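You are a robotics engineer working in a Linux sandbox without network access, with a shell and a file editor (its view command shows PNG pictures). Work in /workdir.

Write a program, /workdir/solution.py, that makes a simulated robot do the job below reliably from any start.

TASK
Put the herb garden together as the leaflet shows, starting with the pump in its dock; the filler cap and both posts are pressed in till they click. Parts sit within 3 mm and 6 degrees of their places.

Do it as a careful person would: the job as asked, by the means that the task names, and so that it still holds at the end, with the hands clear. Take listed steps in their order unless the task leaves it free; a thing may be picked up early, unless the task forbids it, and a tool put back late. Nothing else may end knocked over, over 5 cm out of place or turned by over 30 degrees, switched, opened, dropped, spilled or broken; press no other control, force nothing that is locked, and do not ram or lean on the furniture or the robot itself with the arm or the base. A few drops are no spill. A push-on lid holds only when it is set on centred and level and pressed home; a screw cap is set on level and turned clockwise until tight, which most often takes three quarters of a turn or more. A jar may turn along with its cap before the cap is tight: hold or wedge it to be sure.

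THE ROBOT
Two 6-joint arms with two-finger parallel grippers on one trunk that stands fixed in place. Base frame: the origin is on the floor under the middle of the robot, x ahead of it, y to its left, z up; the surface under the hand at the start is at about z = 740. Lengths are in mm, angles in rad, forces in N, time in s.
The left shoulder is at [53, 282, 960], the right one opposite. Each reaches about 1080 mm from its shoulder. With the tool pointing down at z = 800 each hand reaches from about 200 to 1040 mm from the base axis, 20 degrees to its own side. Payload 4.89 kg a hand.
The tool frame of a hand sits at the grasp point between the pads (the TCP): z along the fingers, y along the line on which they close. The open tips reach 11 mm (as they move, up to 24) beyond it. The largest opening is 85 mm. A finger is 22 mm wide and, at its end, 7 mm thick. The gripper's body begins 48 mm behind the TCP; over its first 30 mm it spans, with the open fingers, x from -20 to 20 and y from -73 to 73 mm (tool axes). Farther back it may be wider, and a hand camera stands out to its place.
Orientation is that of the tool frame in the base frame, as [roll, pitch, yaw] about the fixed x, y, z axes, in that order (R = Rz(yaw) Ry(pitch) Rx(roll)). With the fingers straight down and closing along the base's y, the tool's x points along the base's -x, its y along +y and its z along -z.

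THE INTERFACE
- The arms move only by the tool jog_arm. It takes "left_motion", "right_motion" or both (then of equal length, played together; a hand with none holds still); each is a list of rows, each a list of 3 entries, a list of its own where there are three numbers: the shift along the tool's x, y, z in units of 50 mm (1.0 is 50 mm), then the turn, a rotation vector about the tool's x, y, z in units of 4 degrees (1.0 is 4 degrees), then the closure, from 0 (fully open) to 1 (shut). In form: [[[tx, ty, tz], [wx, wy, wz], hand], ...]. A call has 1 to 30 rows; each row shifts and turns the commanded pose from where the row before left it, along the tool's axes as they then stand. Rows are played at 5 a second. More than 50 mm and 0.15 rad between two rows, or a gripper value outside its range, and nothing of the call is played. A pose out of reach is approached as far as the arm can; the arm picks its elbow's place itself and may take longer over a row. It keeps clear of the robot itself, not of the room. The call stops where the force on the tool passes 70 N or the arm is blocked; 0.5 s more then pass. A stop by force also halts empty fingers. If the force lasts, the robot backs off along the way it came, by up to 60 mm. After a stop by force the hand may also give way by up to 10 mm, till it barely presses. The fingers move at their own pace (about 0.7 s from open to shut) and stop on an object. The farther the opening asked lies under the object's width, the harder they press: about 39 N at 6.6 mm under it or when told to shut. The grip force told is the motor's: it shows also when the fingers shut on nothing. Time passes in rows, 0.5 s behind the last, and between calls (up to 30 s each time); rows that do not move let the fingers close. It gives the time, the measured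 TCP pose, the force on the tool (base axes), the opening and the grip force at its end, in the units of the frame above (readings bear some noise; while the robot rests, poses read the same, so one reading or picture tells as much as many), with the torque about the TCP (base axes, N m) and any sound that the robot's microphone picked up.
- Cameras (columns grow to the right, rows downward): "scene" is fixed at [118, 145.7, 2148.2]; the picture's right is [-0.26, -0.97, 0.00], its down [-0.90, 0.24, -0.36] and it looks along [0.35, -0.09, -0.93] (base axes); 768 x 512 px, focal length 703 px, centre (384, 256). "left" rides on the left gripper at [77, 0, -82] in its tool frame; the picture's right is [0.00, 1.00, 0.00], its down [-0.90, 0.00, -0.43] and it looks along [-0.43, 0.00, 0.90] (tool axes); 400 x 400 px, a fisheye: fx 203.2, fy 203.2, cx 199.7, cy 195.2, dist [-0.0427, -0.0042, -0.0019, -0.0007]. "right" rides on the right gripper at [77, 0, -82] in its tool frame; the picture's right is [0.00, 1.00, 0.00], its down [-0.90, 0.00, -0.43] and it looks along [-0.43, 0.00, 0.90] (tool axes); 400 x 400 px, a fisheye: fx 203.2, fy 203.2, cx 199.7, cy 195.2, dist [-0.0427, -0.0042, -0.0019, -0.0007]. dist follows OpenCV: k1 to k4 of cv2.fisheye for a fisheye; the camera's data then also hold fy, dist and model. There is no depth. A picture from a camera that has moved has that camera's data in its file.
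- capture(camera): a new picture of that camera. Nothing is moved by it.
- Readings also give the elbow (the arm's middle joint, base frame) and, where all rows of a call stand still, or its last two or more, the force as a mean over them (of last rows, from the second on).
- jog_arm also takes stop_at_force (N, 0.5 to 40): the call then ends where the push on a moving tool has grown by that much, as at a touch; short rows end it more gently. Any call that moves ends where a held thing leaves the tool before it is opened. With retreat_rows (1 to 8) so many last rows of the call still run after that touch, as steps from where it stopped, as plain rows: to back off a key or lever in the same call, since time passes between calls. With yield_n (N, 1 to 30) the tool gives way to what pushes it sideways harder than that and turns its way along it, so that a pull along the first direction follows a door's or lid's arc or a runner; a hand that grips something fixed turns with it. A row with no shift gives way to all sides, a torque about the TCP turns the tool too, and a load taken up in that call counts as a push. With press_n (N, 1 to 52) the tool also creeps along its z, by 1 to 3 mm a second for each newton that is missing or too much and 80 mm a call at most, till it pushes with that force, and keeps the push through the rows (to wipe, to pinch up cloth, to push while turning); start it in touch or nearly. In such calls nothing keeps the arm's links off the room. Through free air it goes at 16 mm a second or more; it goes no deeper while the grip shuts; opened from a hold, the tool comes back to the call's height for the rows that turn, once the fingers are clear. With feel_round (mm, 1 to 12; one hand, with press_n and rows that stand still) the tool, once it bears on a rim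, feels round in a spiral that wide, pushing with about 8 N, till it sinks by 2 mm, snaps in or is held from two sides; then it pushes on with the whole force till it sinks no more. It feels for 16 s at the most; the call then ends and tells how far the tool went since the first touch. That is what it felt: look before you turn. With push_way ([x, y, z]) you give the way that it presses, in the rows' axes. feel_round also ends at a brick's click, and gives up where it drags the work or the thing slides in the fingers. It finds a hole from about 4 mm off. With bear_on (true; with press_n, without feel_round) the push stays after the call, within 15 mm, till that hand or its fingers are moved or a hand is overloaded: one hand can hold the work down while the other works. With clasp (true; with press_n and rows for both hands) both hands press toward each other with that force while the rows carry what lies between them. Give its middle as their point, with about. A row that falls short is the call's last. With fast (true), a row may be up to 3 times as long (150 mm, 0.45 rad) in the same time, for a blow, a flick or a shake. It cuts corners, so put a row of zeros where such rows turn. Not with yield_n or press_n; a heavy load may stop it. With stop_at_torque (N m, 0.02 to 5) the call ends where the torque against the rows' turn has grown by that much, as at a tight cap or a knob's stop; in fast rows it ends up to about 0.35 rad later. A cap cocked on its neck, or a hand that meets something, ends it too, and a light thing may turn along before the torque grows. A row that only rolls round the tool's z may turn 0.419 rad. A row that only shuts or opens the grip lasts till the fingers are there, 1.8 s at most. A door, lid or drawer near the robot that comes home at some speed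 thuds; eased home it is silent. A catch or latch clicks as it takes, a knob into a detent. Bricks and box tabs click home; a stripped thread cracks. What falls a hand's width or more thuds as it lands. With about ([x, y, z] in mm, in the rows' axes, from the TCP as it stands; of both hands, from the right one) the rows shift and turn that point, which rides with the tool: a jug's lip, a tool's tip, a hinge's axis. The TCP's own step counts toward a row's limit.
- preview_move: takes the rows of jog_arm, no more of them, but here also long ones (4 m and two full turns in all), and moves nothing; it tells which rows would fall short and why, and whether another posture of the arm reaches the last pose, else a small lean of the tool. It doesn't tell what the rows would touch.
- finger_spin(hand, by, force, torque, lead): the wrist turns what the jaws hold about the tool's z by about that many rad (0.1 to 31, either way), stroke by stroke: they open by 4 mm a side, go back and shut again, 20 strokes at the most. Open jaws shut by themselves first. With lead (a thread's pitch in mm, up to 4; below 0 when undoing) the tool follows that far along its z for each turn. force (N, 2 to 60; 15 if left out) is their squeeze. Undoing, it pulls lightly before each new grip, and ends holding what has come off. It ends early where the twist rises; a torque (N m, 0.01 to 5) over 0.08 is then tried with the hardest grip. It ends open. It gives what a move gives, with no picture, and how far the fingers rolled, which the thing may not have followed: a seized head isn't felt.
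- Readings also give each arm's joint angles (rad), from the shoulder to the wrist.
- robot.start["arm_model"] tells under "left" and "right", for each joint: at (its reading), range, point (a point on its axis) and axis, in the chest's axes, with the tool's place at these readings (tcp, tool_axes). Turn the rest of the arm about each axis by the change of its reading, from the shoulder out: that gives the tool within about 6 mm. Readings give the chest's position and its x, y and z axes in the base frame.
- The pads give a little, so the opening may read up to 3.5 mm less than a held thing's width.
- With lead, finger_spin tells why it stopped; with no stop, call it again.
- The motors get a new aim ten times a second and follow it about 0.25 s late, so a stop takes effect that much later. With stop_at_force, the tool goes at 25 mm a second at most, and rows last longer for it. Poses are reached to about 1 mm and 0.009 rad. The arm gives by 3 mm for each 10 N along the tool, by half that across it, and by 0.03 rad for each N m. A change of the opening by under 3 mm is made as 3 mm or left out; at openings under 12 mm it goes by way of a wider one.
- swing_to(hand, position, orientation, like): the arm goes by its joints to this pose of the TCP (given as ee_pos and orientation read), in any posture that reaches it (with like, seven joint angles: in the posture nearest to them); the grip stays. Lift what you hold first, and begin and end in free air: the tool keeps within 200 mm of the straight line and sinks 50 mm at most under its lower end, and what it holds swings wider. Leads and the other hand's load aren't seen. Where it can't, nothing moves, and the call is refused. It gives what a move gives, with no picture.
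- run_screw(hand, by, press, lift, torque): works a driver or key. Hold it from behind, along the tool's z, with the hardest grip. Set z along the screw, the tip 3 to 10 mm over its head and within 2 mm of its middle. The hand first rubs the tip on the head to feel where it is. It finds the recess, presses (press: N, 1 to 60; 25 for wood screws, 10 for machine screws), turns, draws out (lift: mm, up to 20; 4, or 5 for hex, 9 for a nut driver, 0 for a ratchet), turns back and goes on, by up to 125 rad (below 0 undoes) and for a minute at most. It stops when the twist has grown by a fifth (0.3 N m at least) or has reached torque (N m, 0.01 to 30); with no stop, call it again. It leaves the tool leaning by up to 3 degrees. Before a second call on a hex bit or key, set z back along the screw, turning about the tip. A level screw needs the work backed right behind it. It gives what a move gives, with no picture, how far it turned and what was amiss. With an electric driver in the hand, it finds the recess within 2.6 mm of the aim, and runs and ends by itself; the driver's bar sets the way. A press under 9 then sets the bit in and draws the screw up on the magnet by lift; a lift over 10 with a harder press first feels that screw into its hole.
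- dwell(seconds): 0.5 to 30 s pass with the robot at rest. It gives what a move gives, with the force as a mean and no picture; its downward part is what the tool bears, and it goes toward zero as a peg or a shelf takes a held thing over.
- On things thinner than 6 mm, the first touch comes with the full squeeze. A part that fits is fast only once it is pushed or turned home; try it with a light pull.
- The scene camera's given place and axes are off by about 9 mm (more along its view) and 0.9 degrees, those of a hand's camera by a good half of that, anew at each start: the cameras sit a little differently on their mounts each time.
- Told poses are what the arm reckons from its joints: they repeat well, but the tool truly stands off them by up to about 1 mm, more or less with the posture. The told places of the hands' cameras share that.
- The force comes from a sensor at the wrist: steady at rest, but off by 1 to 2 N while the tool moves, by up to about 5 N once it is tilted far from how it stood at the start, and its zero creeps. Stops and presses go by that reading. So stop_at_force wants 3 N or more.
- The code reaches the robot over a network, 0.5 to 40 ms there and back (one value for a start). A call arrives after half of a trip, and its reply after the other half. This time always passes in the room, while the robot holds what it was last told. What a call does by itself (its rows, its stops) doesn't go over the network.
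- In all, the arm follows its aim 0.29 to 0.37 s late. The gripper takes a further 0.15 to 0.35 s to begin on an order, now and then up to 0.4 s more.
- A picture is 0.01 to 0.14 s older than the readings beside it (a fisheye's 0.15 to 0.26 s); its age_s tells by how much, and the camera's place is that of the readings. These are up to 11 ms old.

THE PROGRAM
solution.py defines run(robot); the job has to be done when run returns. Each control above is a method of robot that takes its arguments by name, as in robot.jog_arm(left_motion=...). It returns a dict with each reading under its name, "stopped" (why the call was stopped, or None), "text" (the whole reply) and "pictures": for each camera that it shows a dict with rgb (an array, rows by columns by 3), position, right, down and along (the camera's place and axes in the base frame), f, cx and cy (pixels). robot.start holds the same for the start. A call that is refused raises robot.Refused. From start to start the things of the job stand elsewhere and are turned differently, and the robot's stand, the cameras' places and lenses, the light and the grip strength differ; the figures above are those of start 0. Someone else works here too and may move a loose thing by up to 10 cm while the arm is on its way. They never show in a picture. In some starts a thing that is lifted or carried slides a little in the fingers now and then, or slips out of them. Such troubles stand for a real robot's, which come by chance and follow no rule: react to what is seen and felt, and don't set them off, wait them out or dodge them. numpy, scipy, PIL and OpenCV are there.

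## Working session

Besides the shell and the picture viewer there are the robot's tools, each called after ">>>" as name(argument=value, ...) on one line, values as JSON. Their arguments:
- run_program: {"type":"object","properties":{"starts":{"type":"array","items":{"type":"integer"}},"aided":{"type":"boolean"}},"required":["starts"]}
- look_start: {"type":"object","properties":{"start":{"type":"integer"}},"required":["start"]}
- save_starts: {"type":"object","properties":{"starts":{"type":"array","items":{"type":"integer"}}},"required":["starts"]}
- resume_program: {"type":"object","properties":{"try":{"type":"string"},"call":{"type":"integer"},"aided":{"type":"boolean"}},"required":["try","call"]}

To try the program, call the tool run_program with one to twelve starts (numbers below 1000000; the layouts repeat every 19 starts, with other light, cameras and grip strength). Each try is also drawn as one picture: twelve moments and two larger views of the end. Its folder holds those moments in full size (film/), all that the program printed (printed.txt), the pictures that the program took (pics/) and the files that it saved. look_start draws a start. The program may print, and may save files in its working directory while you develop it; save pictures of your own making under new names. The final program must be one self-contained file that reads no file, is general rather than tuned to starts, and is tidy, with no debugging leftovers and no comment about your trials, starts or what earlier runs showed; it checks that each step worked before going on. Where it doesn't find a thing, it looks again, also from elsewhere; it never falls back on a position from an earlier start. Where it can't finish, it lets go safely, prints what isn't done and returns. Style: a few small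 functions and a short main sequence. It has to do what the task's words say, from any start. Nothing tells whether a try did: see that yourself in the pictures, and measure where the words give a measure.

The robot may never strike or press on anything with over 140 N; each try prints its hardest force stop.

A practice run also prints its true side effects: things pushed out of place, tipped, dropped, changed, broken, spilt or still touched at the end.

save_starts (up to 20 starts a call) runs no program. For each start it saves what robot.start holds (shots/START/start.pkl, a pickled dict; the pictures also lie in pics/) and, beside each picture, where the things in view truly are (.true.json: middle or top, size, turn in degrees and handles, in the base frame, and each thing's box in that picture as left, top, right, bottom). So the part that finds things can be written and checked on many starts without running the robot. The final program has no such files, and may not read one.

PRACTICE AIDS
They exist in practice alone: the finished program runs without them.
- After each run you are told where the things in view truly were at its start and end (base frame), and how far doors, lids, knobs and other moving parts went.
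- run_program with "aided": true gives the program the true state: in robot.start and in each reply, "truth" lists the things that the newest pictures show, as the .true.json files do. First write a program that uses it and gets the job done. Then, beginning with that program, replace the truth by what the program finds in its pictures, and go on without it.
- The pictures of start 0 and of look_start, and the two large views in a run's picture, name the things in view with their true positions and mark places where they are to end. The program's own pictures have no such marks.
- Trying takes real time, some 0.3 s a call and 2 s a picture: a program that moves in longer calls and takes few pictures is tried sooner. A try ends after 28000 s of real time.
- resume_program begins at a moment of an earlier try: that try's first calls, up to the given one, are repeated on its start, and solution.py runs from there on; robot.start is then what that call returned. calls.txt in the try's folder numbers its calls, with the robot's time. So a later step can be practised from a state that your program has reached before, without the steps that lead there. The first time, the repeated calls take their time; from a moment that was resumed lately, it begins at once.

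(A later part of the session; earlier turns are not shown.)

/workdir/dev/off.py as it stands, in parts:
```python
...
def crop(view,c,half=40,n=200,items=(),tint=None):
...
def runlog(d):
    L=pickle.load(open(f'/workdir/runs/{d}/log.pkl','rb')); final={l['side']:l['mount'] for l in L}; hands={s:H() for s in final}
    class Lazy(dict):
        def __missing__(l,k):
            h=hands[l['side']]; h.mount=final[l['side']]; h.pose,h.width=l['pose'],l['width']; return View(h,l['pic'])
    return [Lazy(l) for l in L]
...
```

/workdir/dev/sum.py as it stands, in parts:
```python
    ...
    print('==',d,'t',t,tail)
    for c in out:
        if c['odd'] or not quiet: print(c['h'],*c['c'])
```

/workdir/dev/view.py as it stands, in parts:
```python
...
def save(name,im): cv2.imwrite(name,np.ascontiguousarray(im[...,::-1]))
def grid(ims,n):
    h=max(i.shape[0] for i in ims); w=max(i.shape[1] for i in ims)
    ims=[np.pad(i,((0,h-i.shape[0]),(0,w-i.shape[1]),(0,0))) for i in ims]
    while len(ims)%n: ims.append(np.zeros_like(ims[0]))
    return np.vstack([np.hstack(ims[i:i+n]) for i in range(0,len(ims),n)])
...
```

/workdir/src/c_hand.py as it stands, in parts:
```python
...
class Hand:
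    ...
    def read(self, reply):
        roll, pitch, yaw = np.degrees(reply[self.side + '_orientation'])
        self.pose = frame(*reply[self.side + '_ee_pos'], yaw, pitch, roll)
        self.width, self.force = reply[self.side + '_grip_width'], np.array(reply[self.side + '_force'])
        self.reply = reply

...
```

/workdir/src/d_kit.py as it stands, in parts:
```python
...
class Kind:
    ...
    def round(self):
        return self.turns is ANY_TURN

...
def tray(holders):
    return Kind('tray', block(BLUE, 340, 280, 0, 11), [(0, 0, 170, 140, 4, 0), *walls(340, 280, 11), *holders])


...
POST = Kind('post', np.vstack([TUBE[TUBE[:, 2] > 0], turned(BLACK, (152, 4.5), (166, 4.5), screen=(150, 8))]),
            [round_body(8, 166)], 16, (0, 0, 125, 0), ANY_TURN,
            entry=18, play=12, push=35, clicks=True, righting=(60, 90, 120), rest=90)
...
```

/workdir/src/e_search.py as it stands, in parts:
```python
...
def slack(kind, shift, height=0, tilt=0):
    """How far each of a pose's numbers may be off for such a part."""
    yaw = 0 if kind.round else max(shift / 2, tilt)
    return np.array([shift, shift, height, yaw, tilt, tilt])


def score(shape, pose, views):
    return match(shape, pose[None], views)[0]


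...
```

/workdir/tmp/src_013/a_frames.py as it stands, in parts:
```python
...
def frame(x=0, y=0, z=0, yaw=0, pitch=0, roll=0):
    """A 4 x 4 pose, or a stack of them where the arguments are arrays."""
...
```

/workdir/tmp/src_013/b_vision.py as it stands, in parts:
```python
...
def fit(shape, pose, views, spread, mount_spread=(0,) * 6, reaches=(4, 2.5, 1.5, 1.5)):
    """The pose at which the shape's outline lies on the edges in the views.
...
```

>>> run_program(starts=[0,2,5,9,12,7], aided=true)

```text
start 0: the program ran to its end; ended at 1868 s after 638 calls; force stops 0; side effects: none; picture: runs/014_start0/film.png
truly, at the start (base frame, mm): water pump middle [565.0, 415.0, 769.0], turned 3.0 degrees; grow deck middle [702.0, 249.0, 760.0], turned 3.0 degrees; grow basket middle [571.0, -220.0, 768.0], turned 114.0 degrees; peat pellet middle [597.0, -336.0, 771.0], turned -92.0 degrees; sprout dome middle [594.0, -424.0, 761.0], turned -92.0 degrees; grow basket middle [680.0, -251.0, 768.0], turned -92.0 degrees; peat pellet middle [677.0, -339.0, 771.0], turned -92.0 degrees; sprout dome middle [674.0, -427.0, 761.0], turned -92.0 degrees; grow basket middle [753.0, -270.0, 768.0], turned 92.0 degrees; peat pellet middle [727.0, -351.0, 771.0], turned 152.0 degrees; sprout dome middle [754.0, -429.0, 761.0], turned -92.0 degrees; grow basket middle [818.0, -233.0, 768.0], turned -51.0 degrees; peat pellet middle [841.0, -372.0, 771.0], turned -104.0 degrees; sprout dome middle [837.0, -448.0, 761.0], turned -111.0 degrees; float stick middle [704.0, 421.0, 784.0], turned -87.0 degrees; light bar middle [697.0, 367.0, 752.0], turned 3.0 degrees
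truly, at the end (base frame, mm): grow deck middle [745.0, -14.0, 816.0], turned -90.0 degrees; grow basket middle [767.0, 13.0, 801.0], turned 177.0 degrees; peat pellet middle [767.0, 69.0, 807.0], turned -173.0 degrees; sprout dome middle [767.0, 69.0, 833.0], turned -26.0 degrees; grow basket middle [767.0, 69.0, 801.0], turned 38.0 degrees; peat pellet middle [767.0, 13.0, 807.0], turned -32.0 degrees; sprout dome middle [766.0, 13.0, 833.0], turned -6.0 degrees; grow basket middle [767.0, -43.0, 801.0], turned 7.0 degrees; peat pellet middle [767.0, -44.0, 807.0], turned -138.0 degrees; sprout dome middle [767.0, -43.0, 833.0], turned 57.0 degrees; grow basket middle [768.0, -99.0, 801.0], turned 49.0 degrees; peat pellet middle [768.0, -98.0, 807.0], turned -75.0 degrees; sprout dome middle [768.0, -99.0, 833.0], turned 41.0 degrees; float stick middle [709.0, 86.0, 808.0], turned -118.0 degrees; light bar middle [767.0, -15.0, 971.0], turned -90.0 degrees; filler cap middle [709.0, -114.0, 819.0], turned -163.0 degrees

start 2: the program ran to its end; ended at 2299 s after 592 calls; force stops 0; side effects: none; picture: runs/014_start2/film.png
truly, at the start (base frame, mm): water pump middle [717.0, 366.0, 769.0], turned 1.0 degrees; grow deck middle [851.0, 198.0, 760.0], turned 1.0 degrees; grow basket middle [724.0, -273.0, 768.0], turned 58.0 degrees; peat pellet middle [790.0, -377.0, 771.0], turned -108.0 degrees; sprout dome middle [740.0, -445.0, 761.0], turned 127.0 degrees; grow basket middle [835.0, -290.0, 768.0], turned -90.0 degrees; peat pellet middle [911.0, -335.0, 771.0], turned -104.0 degrees; sprout dome middle [843.0, -491.0, 761.0], turned 156.0 degrees; grow basket middle [920.0, -261.0, 768.0], turned 106.0 degrees; peat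 pellet middle [881.0, -406.0, 771.0], turned 139.0 degrees; sprout dome middle [914.0, -466.0, 761.0], turned -90.0 degrees; grow basket middle [995.0, -290.0, 768.0], turned -90.0 degrees; peat pellet middle [970.0, -392.0, 771.0], turned -96.0 degrees; sprout dome middle [994.0, -466.0, 761.0], turned -90.0 degrees; float stick middle [857.0, 370.0, 784.0], turned -89.0 degrees; light bar middle [848.0, 317.0, 752.0], turned 1.0 degrees
truly, at the end (base frame, mm): water pump middle [906.0, -191.0, 772.0], turned 0.0 degrees; grow deck middle [895.0, -64.0, 816.0], turned -90.0 degrees; grow basket middle [917.0, 20.0, 801.0], turned 97.0 degrees; peat pellet middle [917.0, 21.0, 807.0], turned -59.0 degrees; sprout dome middle [740.0, -445.0, 761.0], turned 127.0 degrees; grow basket middle [917.0, -36.0, 801.0], turned -50.0 degrees; peat pellet middle [917.0, -92.0, 807.0], turned -65.0 degrees; sprout dome middle [918.0, 20.0, 833.0], turned -87.0 degrees; grow basket middle [917.0, -92.0, 801.0], turned 76.0 degrees; peat pellet middle [918.0, -37.0, 807.0], turned -172.0 degrees; sprout dome middle [914.0, -466.0, 761.0], turned -90.0 degrees; grow basket middle [916.0, -148.0, 801.0], turned -50.0 degrees; peat pellet middle [915.0, -148.0, 807.0], turned -47.0 degrees; sprout dome middle [994.0, -466.0, 761.0], turned -90.0 degrees; float stick middle [857.0, 370.0, 784.0], turned -89.0 degrees; light bar middle [848.0, 317.0, 752.0], turned 1.0 degrees

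start 5: the program ran to its end; ended at 424 s after 148 calls; force stops 0; side effects: none; picture: runs/014_start5/film.png
truly, at the start (base frame, mm): water pump middle [710.0, 372.0, 769.0], turned 5.0 degrees; grow deck middle [855.0, 213.0, 760.0], turned 5.0 degrees; grow basket middle [725.0, -356.0, 768.0], turned -27.0 degrees; peat pellet middle [753.0, -432.0, 771.0], turned -81.0 degrees; sprout dome middle [741.0, -500.0, 761.0], turned -84.0 degrees; grow basket middle [814.0, -293.0, 768.0], turned -62.0 degrees; peat pellet middle [811.0, -403.0, 771.0], turned -84.0 degrees; sprout dome middle [820.0, -491.0, 761.0], turned -84.0 degrees; grow basket middle [881.0, -307.0, 768.0], turned -84.0 degrees; peat pellet middle [856.0, -369.0, 771.0], turned -93.0 degrees; sprout dome middle [888.0, -477.0, 761.0], turned -119.0 degrees; grow basket middle [960.0, -299.0, 768.0], turned -84.0 degrees; peat pellet middle [939.0, -359.0, 771.0], turned -43.0 degrees; sprout dome middle [971.0, -453.0, 761.0], turned -150.0 degrees; float stick middle [875.0, 386.0, 784.0], turned -151.0 degrees; light bar middle [844.0, 331.0, 752.0], turned 5.0 degrees
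truly, at the end (base frame, mm): water pump middle [907.0, -190.0, 772.0], turned 0.0 degrees; grow deck middle [854.0, 188.0, 760.0], turned 6.0 degrees; grow basket middle [725.0, -356.0, 768.0], turned -27.0 degrees; peat pellet middle [753.0, -432.0, 771.0], turned -81.0 degrees; sprout dome middle [741.0, -500.0, 761.0], turned -84.0 degrees; grow basket middle [814.0, -293.0, 768.0], turned -62.0 degrees; peat pellet middle [811.0, -403.0, 771.0], turned -84.0 degrees; sprout dome middle [820.0, -491.0, 761.0], turned -84.0 degrees; grow basket middle [881.0, -307.0, 768.0], turned -84.0 degrees; peat pellet middle [856.0, -369.0, 771.0], turned -93.0 degrees; sprout dome middle [888.0, -477.0, 761.0], turned -119.0 degrees; grow basket middle [960.0, -299.0, 768.0], turned -84.0 degrees; peat pellet middle [939.0, -359.0, 771.0], turned -43.0 degrees; sprout dome middle [971.0, -453.0, 761.0], turned -150.0 degrees; float stick middle [875.0, 386.0, 784.0], turned -151.0 degrees; light bar middle [844.0, 331.0, 752.0], turned 5.0 degrees

start 9: the program ran to its end; ended at 1157 s after 416 calls; force stops 0; side effects: none; picture: runs/014_start9/film.png
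truly, at the start (base frame, mm): water pump middle [612.0, 373.0, 769.0], turned 3.0 degrees; grow deck middle [750.0, 208.0, 760.0], turned 3.0 degrees; grow basket middle [631.0, -343.0, 768.0], turned -98.0 degrees; peat pellet middle [659.0, -429.0, 771.0], turned -80.0 degrees; sprout dome middle [640.0, -479.0, 761.0], turned -90.0 degrees; grow basket middle [720.0, -303.0, 768.0], turned -90.0 degrees; peat pellet middle [720.0, -363.0, 771.0], turned 107.0 degrees; sprout dome middle [717.0, -451.0, 761.0], turned 95.0 degrees; grow basket middle [815.0, -300.0, 768.0], turned 109.0 degrees; peat pellet middle [797.0, -423.0, 771.0], turned -4.0 degrees; sprout dome middle [800.0, -479.0, 761.0], turned -90.0 degrees; grow basket middle [900.0, -323.0, 768.0], turned 175.0 degrees; peat pellet middle [880.0, -391.0, 771.0], turned -90.0 degrees; sprout dome middle [866.0, -506.0, 761.0], turned -108.0 degrees; float stick middle [745.0, 401.0, 784.0], turned -165.0 degrees; light bar middle [744.0, 327.0, 752.0], turned 3.0 degrees
truly, at the end (base frame, mm): grow deck middle [796.0, -64.0, 816.0], turned -90.0 degrees; grow basket middle [816.0, 21.0, 801.0], turned -47.0 degrees; peat pellet middle [816.0, 20.0, 807.0], turned 3.0 degrees; sprout dome middle [815.0, 20.0, 833.0], turned -11.0 degrees; grow basket middle [817.0, -36.0, 801.0], turned 21.0 degrees; peat pellet middle [817.0, -36.0, 807.0], turned 167.0 degrees; sprout dome middle [817.0, -36.0, 833.0], turned -171.0 degrees; grow basket middle [818.0, -92.0, 801.0], turned 49.0 degrees; peat pellet middle [818.0, -91.0, 807.0], turned -43.0 degrees; sprout dome middle [818.0, -92.0, 833.0], turned -81.0 degrees; grow basket middle [818.0, -147.0, 801.0], turned -145.0 degrees; peat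 pellet middle [819.0, -148.0, 807.0], turned -16.0 degrees; sprout dome middle [817.0, -148.0, 833.0], turned 37.0 degrees; float stick middle [758.0, 36.0, 808.0], turned 175.0 degrees; light bar middle [818.0, -64.0, 971.0], turned -89.0 degrees; filler cap middle [761.0, -164.0, 819.0], turned 175.0 degrees

start 12: the program ran to its end; ended at 1519 s after 542 calls; force stops 13, the hardest at 83 N; side effects: none; picture: runs/014_start12/film.png
truly, at the start (base frame, mm): water pump middle [680.0, 348.0, 769.0], turned -6.0 degrees; grow deck middle [792.0, 163.0, 760.0], turned -6.0 degrees; grow basket middle [644.0, -344.0, 768.0], turned -28.0 degrees; peat pellet middle [709.0, -477.0, 771.0], turned 88.0 degrees; sprout dome middle [704.0, -549.0, 761.0], turned -82.0 degrees; grow basket middle [766.0, -335.0, 768.0], turned -176.0 degrees; peat pellet middle [772.0, -482.0, 771.0], turned -107.0 degrees; sprout dome middle [794.0, -547.0, 761.0], turned 7.0 degrees; grow basket middle [854.0, -344.0, 768.0], turned -82.0 degrees; peat pellet middle [786.0, -429.0, 771.0], turned 163.0 degrees; sprout dome middle [874.0, -546.0, 761.0], turned 165.0 degrees; grow basket middle [917.0, -341.0, 768.0], turned -82.0 degrees; peat pellet middle [929.0, -428.0, 771.0], turned -82.0 degrees; sprout dome middle [941.0, -516.0, 761.0], turned -82.0 degrees; float stick middle [819.0, 333.0, 784.0], turned -96.0 degrees; light bar middle [804.0, 282.0, 752.0], turned -6.0 degrees
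truly, at the end (base frame, mm): grow deck middle [845.0, -112.0, 816.0], turned -90.0 degrees; grow basket middle [866.0, -28.0, 801.0], turned 23.0 degrees; peat pellet middle [865.0, -29.0, 807.0], turned 148.0 degrees; sprout dome middle [865.0, -28.0, 833.0], turned -13.0 degrees; grow basket middle [867.0, -84.0, 801.0], turned -137.0 degrees; peat pellet middle [867.0, -85.0, 807.0], turned 11.0 degrees; sprout dome middle [867.0, -85.0, 833.0], turned 110.0 degrees; grow basket middle [866.0, -139.0, 801.0], turned -142.0 degrees; peat pellet middle [867.0, -140.0, 807.0], turned -138.0 degrees; sprout dome middle [866.0, -139.0, 833.0], turned -82.0 degrees; grow basket middle [867.0, -196.0, 801.0], turned -21.0 degrees; peat pellet middle [867.0, -196.0, 807.0], turned -20.0 degrees; sprout dome middle [866.0, -196.0, 833.0], turned 26.0 degrees; float stick middle [808.0, -12.0, 808.0], turned -116.0 degrees; light bar middle [757.0, 310.0, 752.0], turned 7.0 degrees; filler cap middle [809.0, -212.0, 819.0], turned 165.0 degrees

start 7: the program ran to its end; ended at 2206 s after 649 calls; force stops 0; side effects: none; picture: runs/014_start7/film.png
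truly, at the start (base frame, mm): water pump middle [612.0, 311.0, 769.0], turned 9.0 degrees; grow deck middle [766.0, 160.0, 760.0], turned 9.0 degrees; grow basket middle [608.0, -319.0, 768.0], turned 114.0 degrees; peat pellet middle [632.0, -390.0, 771.0], turned 40.0 degrees; sprout dome middle [640.0, -529.0, 761.0], turned -90.0 degrees; grow basket middle [714.0, -347.0, 768.0], turned -138.0 degrees; peat pellet middle [750.0, -440.0, 771.0], turned -159.0 degrees; sprout dome middle [720.0, -529.0, 761.0], turned -90.0 degrees; grow basket middle [800.0, -375.0, 768.0], turned -73.0 degrees; peat pellet middle [835.0, -476.0, 771.0], turned 107.0 degrees; sprout dome middle [800.0, -529.0, 761.0], turned -90.0 degrees; grow basket middle [895.0, -348.0, 768.0], turned -15.0 degrees; peat pellet middle [889.0, -471.0, 771.0], turned 27.0 degrees; sprout dome middle [880.0, -529.0, 761.0], turned -90.0 degrees; float stick middle [777.0, 329.0, 784.0], turned -77.0 degrees; light bar middle [748.0, 278.0, 752.0], turned 9.0 degrees
truly, at the end (base frame, mm): grow deck middle [795.0, -112.0, 816.0], turned -90.0 degrees; grow basket middle [817.0, -29.0, 801.0], turned 163.0 degrees; peat pellet middle [816.0, -29.0, 807.0], turned 110.0 degrees; sprout dome middle [640.0, -529.0, 761.0], turned -90.0 degrees; grow basket middle [817.0, -84.0, 801.0], turned -68.0 degrees; peat pellet middle [816.0, -84.0, 807.0], turned -89.0 degrees; sprout dome middle [818.0, -28.0, 833.0], turned 15.0 degrees; grow basket middle [816.0, -140.0, 801.0], turned -133.0 degrees; peat pellet middle [817.0, -140.0, 807.0], turned -163.0 degrees; sprout dome middle [817.0, -85.0, 833.0], turned 32.0 degrees; grow basket middle [817.0, -196.0, 801.0], turned 46.0 degrees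; peat pellet middle [817.0, -197.0, 807.0], turned -14.0 degrees; sprout dome middle [880.0, -529.0, 761.0], turned -90.0 degrees; float stick middle [777.0, 329.0, 784.0], turned -77.0 degrees; light bar middle [748.0, 278.0, 752.0], turned 9.0 degrees; filler cap middle [683.0, 321.0, 756.0], turned -81.0 degrees
```

```bash
cd /workdir && cat > /tmp/p.py <<'Q'
s=open('dev/sum.py').read()
s=s.replace("""    for c in out:
        if c['odd'] or not quiet: print(c['h'],*c['c'])""","""    last=None; n=0
    for c in out:
        key=(c['h'].split('@')[0],[x for x in c['c'] if x.startswith('!!')])
        n=n+1 if key==last else 0; last=key
        if n==2: print('   ...')
        if (c['odd'] or not quiet) and n<2: print((c['h']+' '+' '.join(c['c']))[:900])""")
open('dev/sum.py','w').write(s)
Q
python /tmp/p.py; python dev/sum.py -q 014; cat tmp/x2.txt
```

```text
== 014_start0 t 1868  OPEN [] real 1512.493912696838
0 pump@32 m0.54(-1.7,0.6) p0.78(0.6,0.) !! take the pump slipped out of the fingers lost['pump'] 
      FIND pump [561.3 413.2 768.5] tilt 0 m0.80 true-est [ 0.7 -0.2 0.5] tilt 0 yaw 36.9
0 pump@65 m0.54(-1.4,0.8) p0.73(0.5,0.4) !! take the fingers did not get the pump lost['pump'] 
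      FIND pump [561.6 412.8 768.8] tilt 0 m0.79 true-est [0.4 0.2 0.2] tilt 0 yaw 0.1
0 pump@95 m0.47(-1.8,0.5) p0.73(0.,-0.5) l-10 n1[-0.3 -0.6 0.2] p0.78(-0.9,0.5)
2 basket@135 m0.88(-0.3,0.3) p0.97(0.8,1.) thud !! take the basket slipped out of the fingers lost['basket'] 
      FIND basket [ 629.8 -297.1 767.4] tilt 0 m0.94 true-est [0.2 0.1 0.6] tilt 0
3 basket@179 m0.93(0.2,-0.1) p-0.05(0.,0.) !! take the basket is not where it was lost['basket'] 
      FIND basket [ 612.6 -234.4 760.1] tilt 80 m0.47 true-est [-0.6 0.4 1.9] tilt 77
4 basket@218 m0.93(-1.,-0.5) p0.95(0.6,-0.2) thud !! take the basket slipped out of the fingers lost['basket'] 
      FIND basket [ 753.5 -271.1 766.7] tilt 0 m0.98 true-est [0.5 0.1 1.3] tilt 0
6 pellet@279 m0.86(0.,-0.2) p1.00(1.8,1.1) !! take the pellet slipped out of the fingers lost['pellet'] 
      FIND pellet [ 605.2 -309.4 760. ] tilt 103 m0.84 true-est [-1.2 -0.6 1. ] tilt 99
6 pellet@307 p0.72(-0.2,0.4) r80 n1[-0.8 -0.2 -1.7] 
      FIND pellet [596.6 52.9 752.2] tilt 91 m0.91 true-est [-0.6 1.1 -0.2] tilt 84 p0.62(-1.1,-0.) l60 n1[-0.2 0.1 2.7] m0.95(0.2,-0.2) p0.97(1.,4.) l-0 n1[0.3 0.2 1.1] p0.97(0.1,-1.)
9 pellet@392 m0.93(0.8,-0.) p1.00(-2.1,0.6) !! take the pellet slipped out of the fingers lost['pellet'] 
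      FIND pellet [ 840.7 -371.6 771.7] tilt 0 m0.98 true-est [ 0.3 0.6 -0.7] tilt 0
17 post@549 m0.91(0.2,-0.5) p0.57(-0.5,-0.1) !! take the fingers did not get the post lost['post'] !! find the post was not found lost['post'] 
      FIND post [769.5 424.7 825.4] tilt 0 m0.56 -
== 014_start12 t 1519  OPEN [17, 18] real 1133.506061315536
17 post@322 m0.87(-0.8,0.8) p-0.01(-2.,1.4) !! take the post is not where it was lost['post'] !! find the post was not found lost['post'] 
      FIND post [778.5 322.4 760.3] tilt 89 m0.47 -
17 post@385 m0.86(-0.3,-0.2) !! locate the left arm was stopped: stopped in row 3 (left hand): the force on the tool passed lost[]
17 post@397 m0.86(-0.4,-0.1) !! locate the left arm was stopped: stopped in row 3 (left hand): the force on the tool passed lost[]
   ...
17 post@473 m0.86(-0.2,0.1) !! locate the left arm was stopped: stopped in row 4 (left hand): the force on the tool passed lost[]
17 post@486 m0.87(-0.3,0.) !! locate the left arm was stopped: stopped in row 3 (left hand): the force on the tool passed lost[]
17 post@498 m0.85(0.2,0.1) !! locate the left arm was stopped: stopped in row 3 (left hand): the force on the tool passed lost[]
   ...
== 014_start2 t 2299  OPEN [11, 12, 13, 14,  real 1927.929629564285
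11 dome@235 !! install no hand can bring the dome to its seat lost['dome'] 
      FIND dome [1020.6 -256.5 769.9] tilt 83 m0.52 true-est [ -26.6 -209.5 -8.9] tilt 0
11 dome@272 !! install no hand can bring the dome to its seat lost['dome'] 
      FIND dome [1094. -314.9 759.6] tilt 88 m0.62 true-est [-100. -151.1 1.4] tilt 0
   ...
== 014_start5 t 424  OPEN [1, 2, 3, 4, 5, 6 real 408.8581259250641
1 deck@60 m0.89(-0.1,0.2) p0.88(0.5,0.3) !! take the deck slipped out of the fingers lost['deck'] 
      FIND deck [852.7 188.6 760. ] tilt 0 m0.91 true-est [ 0.3 0.4 -0. ] tilt 0 yaw -0.3
1 deck@93 m0.87(-0.1,0.1) p0.89(-0.,-0.5) l30 !! install the left hand has no free way !! inspect the left hand has no free way !! inspect the left hand has no free way !! inspect the left hand has no free way !! inspect the left hand has no free way !! inspect the left hand has no free way !! inspect the left hand has no free way !! inspect the left hand has no free way !! inspect the left hand has no free way !! inspect the left hand has no free way !! inspect the left hand has no free way !! inspect the left hand has no free way !! inspect the left hand has no free way !! inspect the left hand has no free way
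== 014_start7 t 2206  OPEN [12, 13, 14, 15,  real 1678.283982276916
0 pump@32 m0.95(-1.5,-1.4) !! locate the right arm fell short lost[]
0 pump@48 m0.94(-1.4,-1.7) !! locate the right arm fell short lost[]
   ...
11 dome@267 !! install no hand can bring the dome to its seat lost['dome'] 
      FIND dome [911.6 -82.8 761.3] tilt 87 m0.44 true-est [-93.6 54.8 71.7] tilt 0
11 dome@291 !! install no hand can bring the dome to its seat lost['dome'] 
      FIND dome [822.9 -30.6 868. ] tilt 0 m0.44 true-est [ -4.9 2.6 -35. ] tilt 0
12 dome@330 m0.85(-1.5,-0.) p0.23(-0.2,-0.1) !! take the dome is not where it was lost['dome'] 
      FIND dome [820. -31.1 862.4] tilt 0 m0.54 true-est [ -2. 3.1 -29.4] tilt 0
12 dome@358 m0.85(-1.7,0.) p0.33(1.6,-0.2) !! take the dome is not where it was lost['dome'] 
      FIND dome [824.2 -35.4 869.8] tilt 0 m0.46 true-est [ -6.2 7.4 -36.8] tilt 0
   ...
12 dome@414 m0.86(-1.7,0.4) p0.17(-0.8,-1.1) !! take the dome is not where it was lost['dome'] !! find the left hand has no free way lost['dome'] 
      FIND dome [ 966.5 73.5 1081.5] tilt 127 m0.48 true-est [-148.5 -101.5 -248.5] tilt 0
12 dome@485 p-0.04(-0.1,1.1) !! take the dome is not where it was lost['dome'] !! find the dome was not found lost['dome'] 
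      FIND dome [1012.7 92.6 1088.7] tilt 52 m0.51 true-est [-194.7 -120.6 -255.7] tilt 0
12 dome@561 m0.86(-1.2,0.3) p-0.07(4.1,-3.5) !! take the dome is not where it was lost['dome'] !! find the dome was not found lost['dome'] !! find the dome was not found
== 014_start9 t 1157  OPEN [] real 927.1545956134796
0 pump@32 p0.83(0.9,0.6) l-0 thud !! install the pump slipped out of the fingers lost['pump'] !! find the pump was not found lost['pump'] 
      FIND pump [ 677.9 -132.4 765.2] tilt 0 m1.01 true-est [ 0.1 0.4 -0.2] tilt 0 yaw 1.1
14 filler cap@325 m0.95(-0.3,-0.3) p0.64(0.5,0.3) l-20 snap n6[1.3 0.2 4.8]
0 pump 90 [674. 234. 791.] l70/46l-10/33 6
0 pump 90 [761. 339. 780.] l-50!!the left hand has no free way 4
0 basket 75 [ 787. -359.  762.] r-70/40 1
0 basket 180 [ 599. -237.  768.] r-60/31r-40/32 38
0 pellet 85 [ 784. -288.  756.] r70/45l-0/26 80
0 pellet 180 [ 626. -281.  768.] r-50/40l60/39l-0/26 116
0 dome 90 [ 714. -339.  767.] r90/22l70/39 69
0 dome 180 [ 722. -257.  762.] r20/36r-30/40 71
0 filler cap 116 [735. 294. 757.] l70/19r-30/32 57
0 filler cap 180 [736. 285. 756.] l40/32l-30/33 50
0 float stick 84 [602. 188. 754.] l-60/31 2
0 post 90 [606. 230. 759.] (21°125)l-40/33 5
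2 pump 90 [973. 268. 771.] !!no hand can bring the pump to its seat 4
2 pump 90 [769. 268. 772.] l60/52r-10/35 6
2 basket 75 [ 767. -259.  769.] (30°125)r-60/38 4
2 basket 180 [ 750. -273.  769.] r20/31(31°125)l-40/33 46
2 pellet 85 [ 824. -282.  756.] r70/44r-30/36 55
2 pellet 180 [ 772. -342.  768.] r40/40r-50/40l-30/35 114
2 dome 90 [ 769. -404.  767.] r50/47 1
2 dome 180 [ 807. -430.  762.] r20/38l-50/41 44
2 filler cap 116 [781. 181. 758.] l-70/20r-30/33 57
2 filler cap 180 [766. 129. 764.] l-60/32r-30/33 54
2 float stick 84 [771. 240. 754.] l-50/29 2
2 post 90 [947. 151. 759.] l-70/35(51°205)l-70/44 74
12 pump 90 [758.  78. 771.] !!no hand can bring the pump to its seat 9
12 pump 90 [695. 180. 776.] !!no hand can bring the pump to its seat 7
12 basket 75 [ 869. -394.  762.] r60/34 3
12 basket 180 [ 853. -477.  768.] !!no hand can bring the basket to its seat 6
12 pellet 85 [ 846. -461.  764.] r90/27r60/38r-10/30 71
12 pellet 180 [ 822. -473.  768.] r20/50r-50/40r-10/30 75
12 dome 90 [ 914. -406.  766.] r-90/22r-30/39 46
12 dome 180 [ 881. -376.  762.] r20/36r-30/39 39
12 filler cap 116 [904. 129. 758.] l80/23r-30/33 29
12 filler cap 180 [819. 110. 756.] l-50/34r-30/32 44
12 float stick 84 [709. 224. 754.] l-70/30 2
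12 post 90 [743.  98. 752.] (41°205)l-70/45 6
```

```bash
cd /workdir && grep -A28 "STEP 17 " runs/014_start12/trace.txt | grep -v "pic " | cut -c1-200 | head -12; echo; grep -B22 -m1 "STEP 17 " runs/014_start12/trace.txt | cut -c1-220; grep -m2 -B3 "force on the tool passed" runs/014_start12/trace.txt | cut -c1-330; grep -A12 "SURVEY" runs/014_start12/trace.txt | head -9| cut -c1-100
```

```text
STEP 17 post at call 322
  #323 t879 l look_at/travel/move n30 [806.2 117.2 994.3 100.4  -0.   -0.2] lag[ 0.2 -0.2  0.5] w85.2 F[0.5 0.  0.5]   
  #324 t881 l look_at/travel/move n6 [850.7  98.7 870.1 100.4  -0.   -0.2] lag[ 0.5  0.1 -0.1] w85.2 F[ 0.4 -0.1  1.1]   
LOCATE post mate [865.9  21.8 800.  -89.7] moved [-0.8  0.8  0.   0.   0.   0. ] m0.87 
  #326 t889 l look_at/travel/move n30 [884.2 254.5 924.5 -84.8  14.2   0.1] lag[ 0.9 -0.5  0.5] w85.2 F[0.8 0.3 0.1]   
  #327 t892 l look_at/travel/move n15 [ 979.3  311.3  923.4 -160.    20.    -0. ] lag[ 0.1 -0.1 -0.6] w85.2 F[-0.2 -0.1 -0.4]   
LOCATE post part [1019.3  330.5  740.     0. ] moved [-2.   1.4  0.   0.   0.   0. ] m-0.01 -
TROUBLE take the post is not where it was
Looking again, as the post is not where it was.
  #329 t893 l run/let_go/grip n1 [ 979.2  311.4  923.4 -160.    20.    -0. ] lag[-0.   0.1 -0.5] w85.2 F[-0.1  0.  -0.3]   
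  #330 t895 l run/let_go/move n4 [ 979.1  311.2  983.4 -160.    20.    -0. ] lag[-0.1 -0.2 -0.3] w85.2 F[-0.2 -0.1  0. ]   
  #331 t902 l look_at/travel/move n30 [779.5 154.4 983.4  38.7   0.2   0.1] lag[ 0.1 -0.1 -0.2] w85.2 F[0.6 0.3 0.2]   

  #306 t828 l look_at/travel/move n30 [ 728.3  -98.9  903.8 -116.4   11.6   -0.2] lag[ 0.1 -0.5  0.2] w85.2 F[ 0.2  0.4 -0.1]   
  #307 t832 l look_at/travel/move n15 [ 739.3 -227.6  871.8  170.4   19.8    0.3] lag[-0.2 -0.2  0.7] w85.2 F[0.2 0.  0.6]   
  #308 pic 63
LOCATE post mate [ 867.7 -246.2  800.   -89.7] moved [-0.5  0.8  0.   0.   0.   0. ] m0.78 
  #309 t839 l look_at/travel/move n30 [872.7 243.5 981.  -30.5 -13.5  -0.3] lag[ 0.1 -0.3 -0.5] w85.2 F[0.2 0.2 0.5]   
  #310 t841 l look_at/travel/move n9 [963.4 328.7 981.7   0.2 -20.1  -0.1] lag[-1.  -0.2  0.2] w85.2 F[0.3 0.4 0.3]   
  #311 pic 64
LOCATE post part [883.7 326.2 744.    0. ] moved [ 0.8 -0.3  0.   0.   0.   0. ] m0.63 -
  #312 t844 l take/travel/move n10 [871.9 325.9 941.7  -0.4 -60.    0.6] lag[-0.3 -0.3 -0.3] w26.0 F[ 0.3 -0.4  0.5]   
  #313 t848 l bring/take/creep n15 [872.6 326.4 889.9   0.4 -59.7  -0.3] lag[ 0.4  0.2 -0.7] w26.0 F[-0.4 -0.2  0.3]   
  #314 t849 l bring/take/grip n1 [872.6 326.4 890.    0.4 -59.7  -0.3] lag[ 0.3  0.1 -0.4] w15.6 F[-0.2 -0.1  0.3]   
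  #315 t850 l bring/take/move n4 [872.2 327.2 938.6   0.4 -59.7  -0.3] lag[-0.2  0.9  0.3] w15.6 F[-0.3 -0.1 -0.4] HELD [883.3 326.8 792.6] -  
TAKE post left pitch -60 plan l42
  #316 t857 l put/travel/move n30 [ 857.3 -239.5  991.2  -39.7  -60.    -0.2] lag[-1.9 -0.4  0.2] w15.6 F[ 0.6 -0.1  1.9] HELD [ 866.2 -247.3  845.3] -  
  #317 t858 l put/travel/move n2 [ 857.9 -238.6  991.   -39.7  -60.    -0.2] lag[-1.3  0.5 -0. ] w15.6 F[ 0.5 -0.1  1.9] HELD [ 866.8 -246.4  845.1] -  
  #318 t859 l put/lower/move n4 [ 859.  -239.2  983.9  -40.4  -59.4    0.6] lag[-0.2 -0.1 -0.1] w15.6 F[0.1 0.2 1.5] HELD [ 867.5 -245.3  837.8] -  
  #319 t864 l put/lower/creep n24 [ 858.2 -239.5  960.4  -40.3  -59.5    0.5] lag[-1.2  0.5  9.4] w15.6 F[ 0.5 -0.8  2.9] HELD [ 866.7 -245.8  814.4] - STOP touch 
LOWER post foot-goal [-1.   0.4  2.4]
  #320 t868 l bring/put/creep n16 [ 858.7 -238.7  958.8  -39.1  -60.7   -0.2] lag[ 0.5  0.8 18.4] w15.6 F[-1.1  1.2  4.3] HELD [ 869.  -247.5  813. ] - STOP touch HEARD snap
  #321 t869 l bring/put/grip n1 [ 858.7 -238.7  957.6  -39.1  -60.7   -0.2] lag[-0.   0.  -1.2] w26.0 F[0.  0.2 1.8]   
  #322 t871 l bring/put/move n4 [ 858.3 -238.4 1024.3  -39.1  -60.7   -0.2] lag[-0.4  0.3 -0.5] w26.0 F[ 0.6 -0.4  1.7]   
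INSTALL post
STEP 17 post at call 322
  #387 pic 91
LOCATE post mate [865.7  22.  800.  -89.6] moved [-0.3 -0.2  0.   0.   0.   0. ] m0.86 
  #388 t1103 l look_at/travel/move n21 [879.8 310.5 852.2 -10.6 -11.2   5.5] lag[ 3.   0.8 26.1] w85.6 F[ 0.5 -0.8 42.3]   
  #389 t1104 l look_at/travel/move n4 [882.3 312.2 852.3 -10.9 -11.2   6.9] lag[ 5.5  2.5 26.2] w85.2 F[-0.3 -1.3  6. ]  STOP stopped in row 3 (left hand): the force on the tool passed its limit at 81 N (the readings are from after the stop); the commanded pose is now the measured one 
TROUBLE locate the left arm was stopped: stopped in row 3 (left hand): the force on the tool passed its limit at 81 N (the readings are from after the stop); the commanded pose is now the measured one
SURVEY 
    pump [679.2 346.9 744.  -11.6] true-est [0.8 1.1 0. ] tilt 0 yaw 5.6
    filler cap [750.9 339.3 744.    0. ] -
    float stick [818.2 332.6 744.    0. ] true-est [ 0.8  0.4 -0.5] tilt 0
    post [882.9 326.6 744.    0. ] -
    post [1021.2  329.1  740.     0. ] -
    light bar [803.4 281.6 744.   -5.7] true-est [0.6 0.4 0. ] tilt 0 yaw -0.3
    tray [798.1 227.3 740.   -5.7] -
  #18 t57 l look_from/travel/move n17 [ 399.   289.5 1059.3    0.    -0.1    0. ] lag[-1.  -0.5 -0.7
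```

View /workdir/runs/014_start12/film.png

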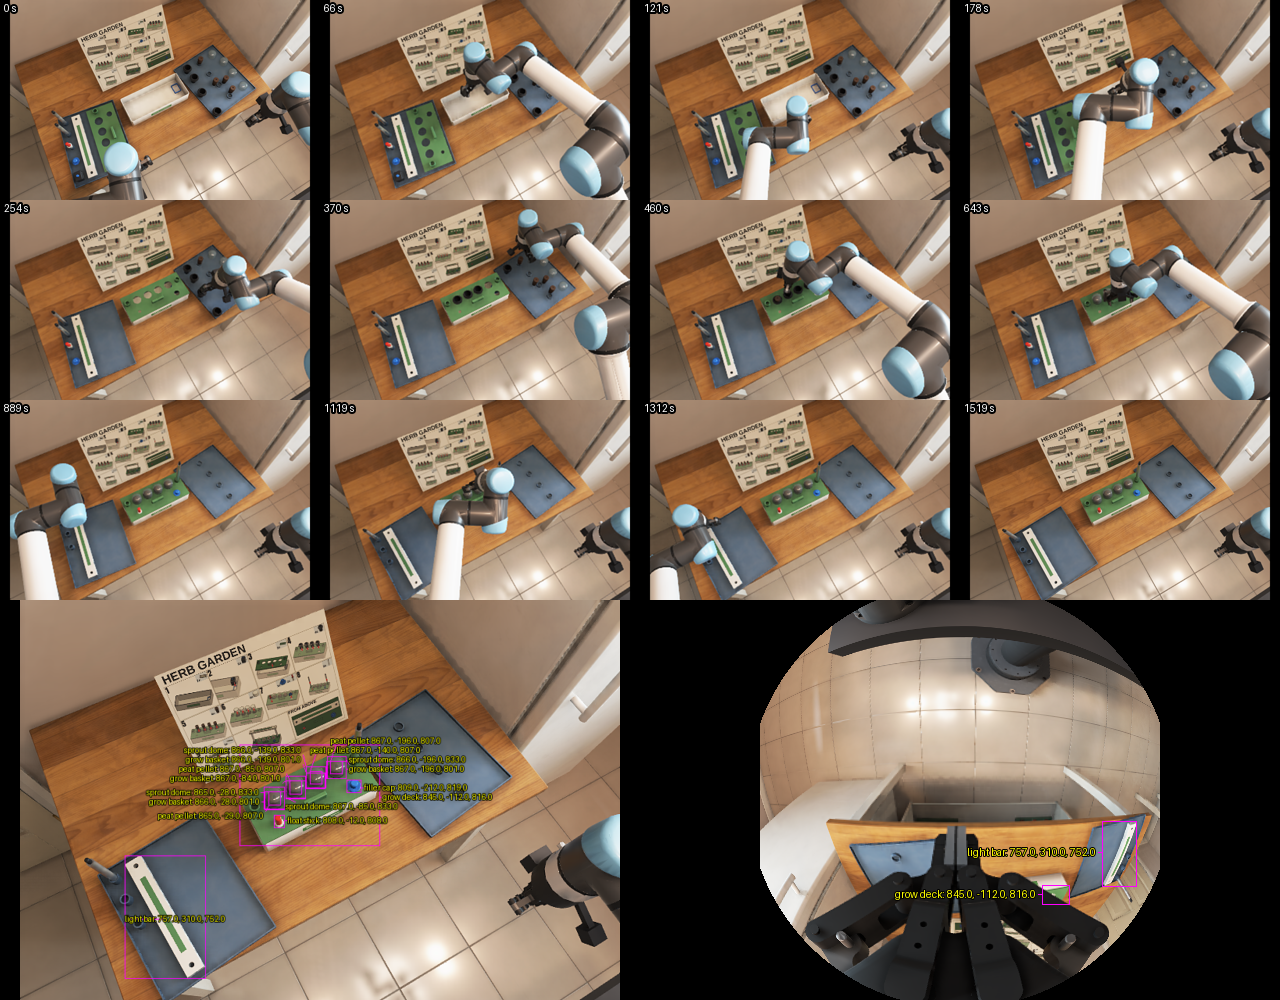

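```bash
cd /workdir && for s in 0 2 5 7 9 12; do echo == $s; grep -E "^    (dome|post|pump|tray)" runs/014_start$s/trace.txt | cut -c5-75 | sed 's/  */ /g; s/tilt 0//' | tr '\n' ';'; echo; done; grep -m1 -B4 "fell short" runs/014_start7/trace.txt | cut -c1-200;  grep -m1 -B8 -A6 "no free way" runs/014_start5/trace.txt | cut -c1-220; cat dev/v4.py
```

```text
== 0
pump [563.4 415. 744. 1.6] true-est [1.6 0. 0. ]  yaw 1.4;post [828.4 426.7 744. 0. ] -;post [828.4 426.7 744. 0. ] -;tray [697.9 313.5 740. 2.5] -;dome [ 838.3 -449. 744. 0. ] true-est [-1.3 1. -0.5] ;dome [ 753.5 -430.3 744. 0. ] true-est [ 0.5 1.3 -0.5] ;dome [ 673.6 -427. 744. 0. ] true-est [ 0.4 -0. -0.5] ;dome [ 593.8 -425.7 744. 0. ] true-est [ 0.2 1.7 -0.5] ;tray [ 716.9 -340.5 740. -1.7] -;
== 2
pump [717.3 364.9 744. -1.3] true-est [-0.3 1.1 0. ]  yaw 2.3;post [980.2 370.8 744. 0. ] -;post [980.2 370.8 744. 0. ] -;tray [849.7 260.7 740. 1.3] -;dome [ 995.3 -463.5 744. 0. ] true-est [-1.3 -2.5 -0.5] ;dome [ 843.1 -489.6 744. 0. ] true-est [-0.1 -1.4 -0.5] ;dome [ 913.8 -465.2 744. 0. ] true-est [ 0.2 -0.8 -0.5] ;dome [ 847.4 -192.8 740. 0. ] true-est [-107.4 -252.2 3.5] tilt;tray [ 874.6 -376.8 740. 0.2] -;
== 5
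pump [708.6 371.9 744. 5.5] true-est [1.4 0.1 0. ]  yaw -0.5;post [972.1 395.9 744. 0. ] -;post [972.1 395.9 744. 0. ] -;tray [847.6 276.5 740. 5.1] -;dome [ 970.9 -452.3 744. 0. ] true-est [ 0.1 -0.7 -0.5] ;dome [ 888.1 -476.4 744. 0. ] true-est [-0.1 -0.6 -0.5] ;dome [ 820.3 -492.1 744. 0. ] true-est [-0.3 1.1 -0.5] ;dome [ 846.8 -199.3 740. 0. ] true-est [ 41.2 -277.7 3.5] tilt;tray [ 849.8 -398.7 740. 6.7] -;
== 7
pump [611.2 310.3 744. 7.1] true-est [0.8 0.7 0. ]  yaw 1.9;post [872. 349.5 744. 0. ] -;post [872. 349.5 744. 0. ] -;tray [755.7 223.2 740. 8.6] -;dome [ 880.4 -528.7 744. 0. ] true-est [-0.4 -0.3 -0.5] ;dome [ 800. -528.6 744. 0. ] true-est [ 0. -0.4 -0.5] ;dome [ 720.7 -529.5 744. 0. ] true-est [-0.7 0.5 -0.5] ;dome [ 749.4 -243. 740. 0. ] true-est [ -29.4 -286. 3.5] tilt;tray [ 760.3 -440.8 740. 0.2] -;
== 9
pump [611.3 372. 744. -0.2] true-est [0.7 1. 0. ]  yaw 3.2;post [816. 382.1 744. 0. ] -;post [875.9 385.5 744. 0. ] -;tray [746.7 271.2 740. 2.8] -;dome [ 864.7 -507.3 744. 0. ] true-est [ 1.3 1.3 -0.5] ;dome [ 798.4 -479.9 744. 0. ] true-est [ 1.6 0.9 -0.5] ;dome [ 715.7 -450.9 744. 0. ] true-est [ 1.3 -0.1 -0.5] ;dome [ 638.8 -478.6 744. 0. ] true-est [ 1.2 -0.4 -0.5] ;tray [ 760. -390.8 740. -0.5] -;
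== 12
pump [679.2 346.9 744. -11.6] true-est [0.8 1.1 0. ]  yaw 5.6;post [882.9 326.6 744. 0. ] -;post [1021.2 329.1 740. 0. ] -;tray [798.1 227.3 740. -5.7] -;dome [ 942.4 -515.9 744. 0. ] true-est [-1.4 -0.1 -0.5] ;dome [ 873.3 -546.9 744. 0. ] true-est [ 0.7 0.9 -0.5] ;dome [ 794.6 -548.5 744. 0. ] true-est [-0.6 1.5 -0.5] ;dome [ 703.8 -549.1 744. 0. ] true-est [ 0.2 0.1 -0.5] ;tray [ 810.7 -445.3 740. 8.1] -;
  #35 t109 r look_at/travel/move n30 [602.  138.6 855.6 116.2  -2.7   0. ] lag[-0.3 -0.3 -0.1] w85.0 F[-0.4  0.2  0.1]   
  #36 t112 r look_at/travel/move n13 [ 536.   290.9  855.5 -177.7   -0.1   -0.1] lag[  4.6 -11.2  24.8] w85.0 F[-0.4  0.2  0. ]   
  #37 t113 r look_at/travel/move n3 [ 535.5  291.6  854.  -177.2   -0.1   -0.1] lag[  4.1 -10.5  23.3] w85.0 F[-0.4  0.2  0.5]   
  #38 t114 r look_at/travel/move n3 [ 535.8  291.5  853.8 -177.2   -0.1   -0.1] lag[  4.4 -10.6  23.1] w85.0 F[-0.3  0.1  0.6]   
TROUBLE locate the right arm fell short
  #97 t332 l look_at/travel/move n14 [ 824.   168.1  852.9 -143.3   19.9    0.1] lag[-0.5 -0.8  0.1] w85.3 F[-0.3  0.6  0.3]   
  #98 pic 31
LOCATE deck part [852.6 188.1 744.2   6.3] moved [-0.  -0.5  0.2  0.   0.1 -0.1] m0.89 true-est [ 0.4  0.9 -0.2] tilt 0 yaw -0.3
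  #99 t335 l take/travel/move n10 [ 848.8  161.4  813.3 -173.6   29.8   -0.1] lag[-0.1 -0.3 -0.2] w21.6 F[0.3 0.8 0.1]   
  #100 t338 l bring/take/creep n9 [ 849.1  161.3  787.2 -173.6   29.8   -0.1] lag[ 0.2 -0.3  0.4] w21.6 F[0.5 0.4 0.1]   
  #101 t339 l bring/take/grip n1 [ 849.   161.   786.3 -173.7   29.8   -0.1] lag[ 0.  -0.5 -0.6] w12.0 F[0.8 0.6 0.3]   
  #102 t342 l bring/take/move n8 [ 848.6  161.8  930.1 -173.6   29.8    0. ] lag[-0.4  0.4  0.1] w12.0 F[ 0.6  0.4 -2.5] HELD [852.3 188.4 888.1] true-est [ 0.7 -0.4 -0.1] tilt 0 yaw -0.3  
TAKE deck left pitch 30 plan l43
TROUBLE install the left hand has no free way
Looking again, as the left hand has no free way.
  #103 t346 l run/let_go/move n4 [ 848.8  161.9  968.6 -173.6   29.8    0. ] lag[-0.1  0.4 -0.4] w12.0 F[ 0.7  0.1 -2.2] HELD [852.5 188.5 926.6] true-est [ 0.5 -0.5 -0.6] tilt 0 yaw -0.3  
  #104 t348 l let_go/travel/move n10 [ 849.2  161.6  810.3 -173.6   30.3    0. ] lag[ 0.3 -0.  -0.5] w12.0 F[ 1.   1.  -1.6] HELD [853.2 188.2 768.3] true-est [ 0.9 -0.2 -0.3] tilt 0 yaw -0.4  
  #105 t351 l run/let_go/creep n26 [ 849.5  161.4  786.1 -173.6   30.4    0. ] lag[ 0.5 -0.2 46.1] w12.0 F[0.7 0.7 0.3] HELD [853.6 188.  744.1] true-est [ 0.6  0.  -0.1] tilt 0 yaw -0.4 STOP touch 
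  #106 t353 l run/let_go/grip n1 [ 849.6  161.4  786.1 -173.6   29.9    0. ] lag[ 0.1 -0.   0. ] w21.6 F[0.8 0.6 0.4]   
  #107 t354 l run/let_go/move n5 [ 849.4  162.4  900.4 -173.6   29.9    0. ] lag[-0.1  1.   0.4] w21.6 F[ 0.5  0.6 -0.1]   
exec(open('/workdir/dev/off.py').read())
# survey search on the logged views of runs
for d in sys.argv[1:]:
    L=runlog(d); t0=time.time()
    first=[l['view'] for l in L[:1]]
    dk=search(DECK,first,frame(780,250,TRAY),(220,250)); tk=search(TANK,first,frame(820,0,TABLE,-90),(220,220))
    print(d,[numbers(p)[[0,1,3]] for p in dk+tk],round(time.time()-t0))
    for side in ('left','right'):
        ls=[l for l in L[:25] if 'survey' in l['name'] and l['side']==side][:3]; vs=[l['view'] for l in ls]
        x,y=dk[0][:2,3]+(0,140) if side=='left' else tk[0][:2,3]+(-20,-330)
        t0=time.time(); tr=search(TRAYS[side],vs,frame(x,y,TABLE),(120,120)); o=[f'tray {numbers(p)[[0,1,3]]} {score(TRAYS[side].shape,p,vs):.2f}' for p in tr]
        for k,c in LOOSE_PARTS[side].items():
            f=search(k,vs,frame(x,y,TRAY),(260,210),c); o.append(f'{k.name[:3]}{len(f)}/{c}')
            for p in f:
                t=next((t for l in ls for t in [truth_of(l,k.name,p)] if t),None)
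                o.append(f"{score(k.shape,p,vs):.2f}"+(f"e{norm(np.array(t['centre'][:2])-p[:2,3]):.0f}" if t else ''))
        print('  ',*o,round(time.time()-t0))
```

```bash
cd /workdir && cat > dev/x3.py <<'Q'
exec(open('/workdir/dev/off.py').read())
ims=[]
for d in sys.argv[1:]:
    L=runlog(d); th=L[-1]['things']; tray=[p for k,p,_,_ in th if k=='left'][0]
    ls=[l for l in L if 'survey' in l['name'] and l['side']=='left'][:3]+[l for l in L if 'confirm' in l and l['confirm'][0]=='post' and l['confirm'][1]][:2]
    P=[tray@frame(x,107,4) for x in (75,135)]
    print(d,[[round(score(POST.shape,fit(POST.shape,p,[l['view']],slack(POST,2)),[l['view']]),2) for l in ls] for p in P])
    row=[crop(l['view'],(tray@frame(105,107,90))[:3,3],95,230) for l in ls]
    ims+=row+[0*row[0]]*(5-len(row))
save('/tmp/a.png',grid(ims,5))
Q
python dev/x3.py 014_start{0,2,7,12}
```

```text
014_start0 [[np.float64(0.65), np.float64(0.9), np.float64(0.81), np.float64(0.58), np.float64(0.54)], [np.float64(0.83), np.float64(0.87), np.float64(0.89), np.float64(0.96), np.float64(0.57)]]
014_start2 [[np.float64(0.57), np.float64(0.87), np.float64(0.65)], [np.float64(0.78), np.float64(0.81), np.float64(0.75)]]
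014_start7 [[np.float64(0.28), np.float64(0.92), np.float64(0.91)], [np.float64(0.88), np.float64(0.86), np.float64(0.85)]]
014_start12 [[np.float64(0.79), np.float64(0.91), np.float64(0.51), np.float64(0.59), np.float64(-0.07)], [np.float64(0.46), np.float64(0.57), np.float64(0.73), np.float64(0.83), np.float64(0.31)]]
```

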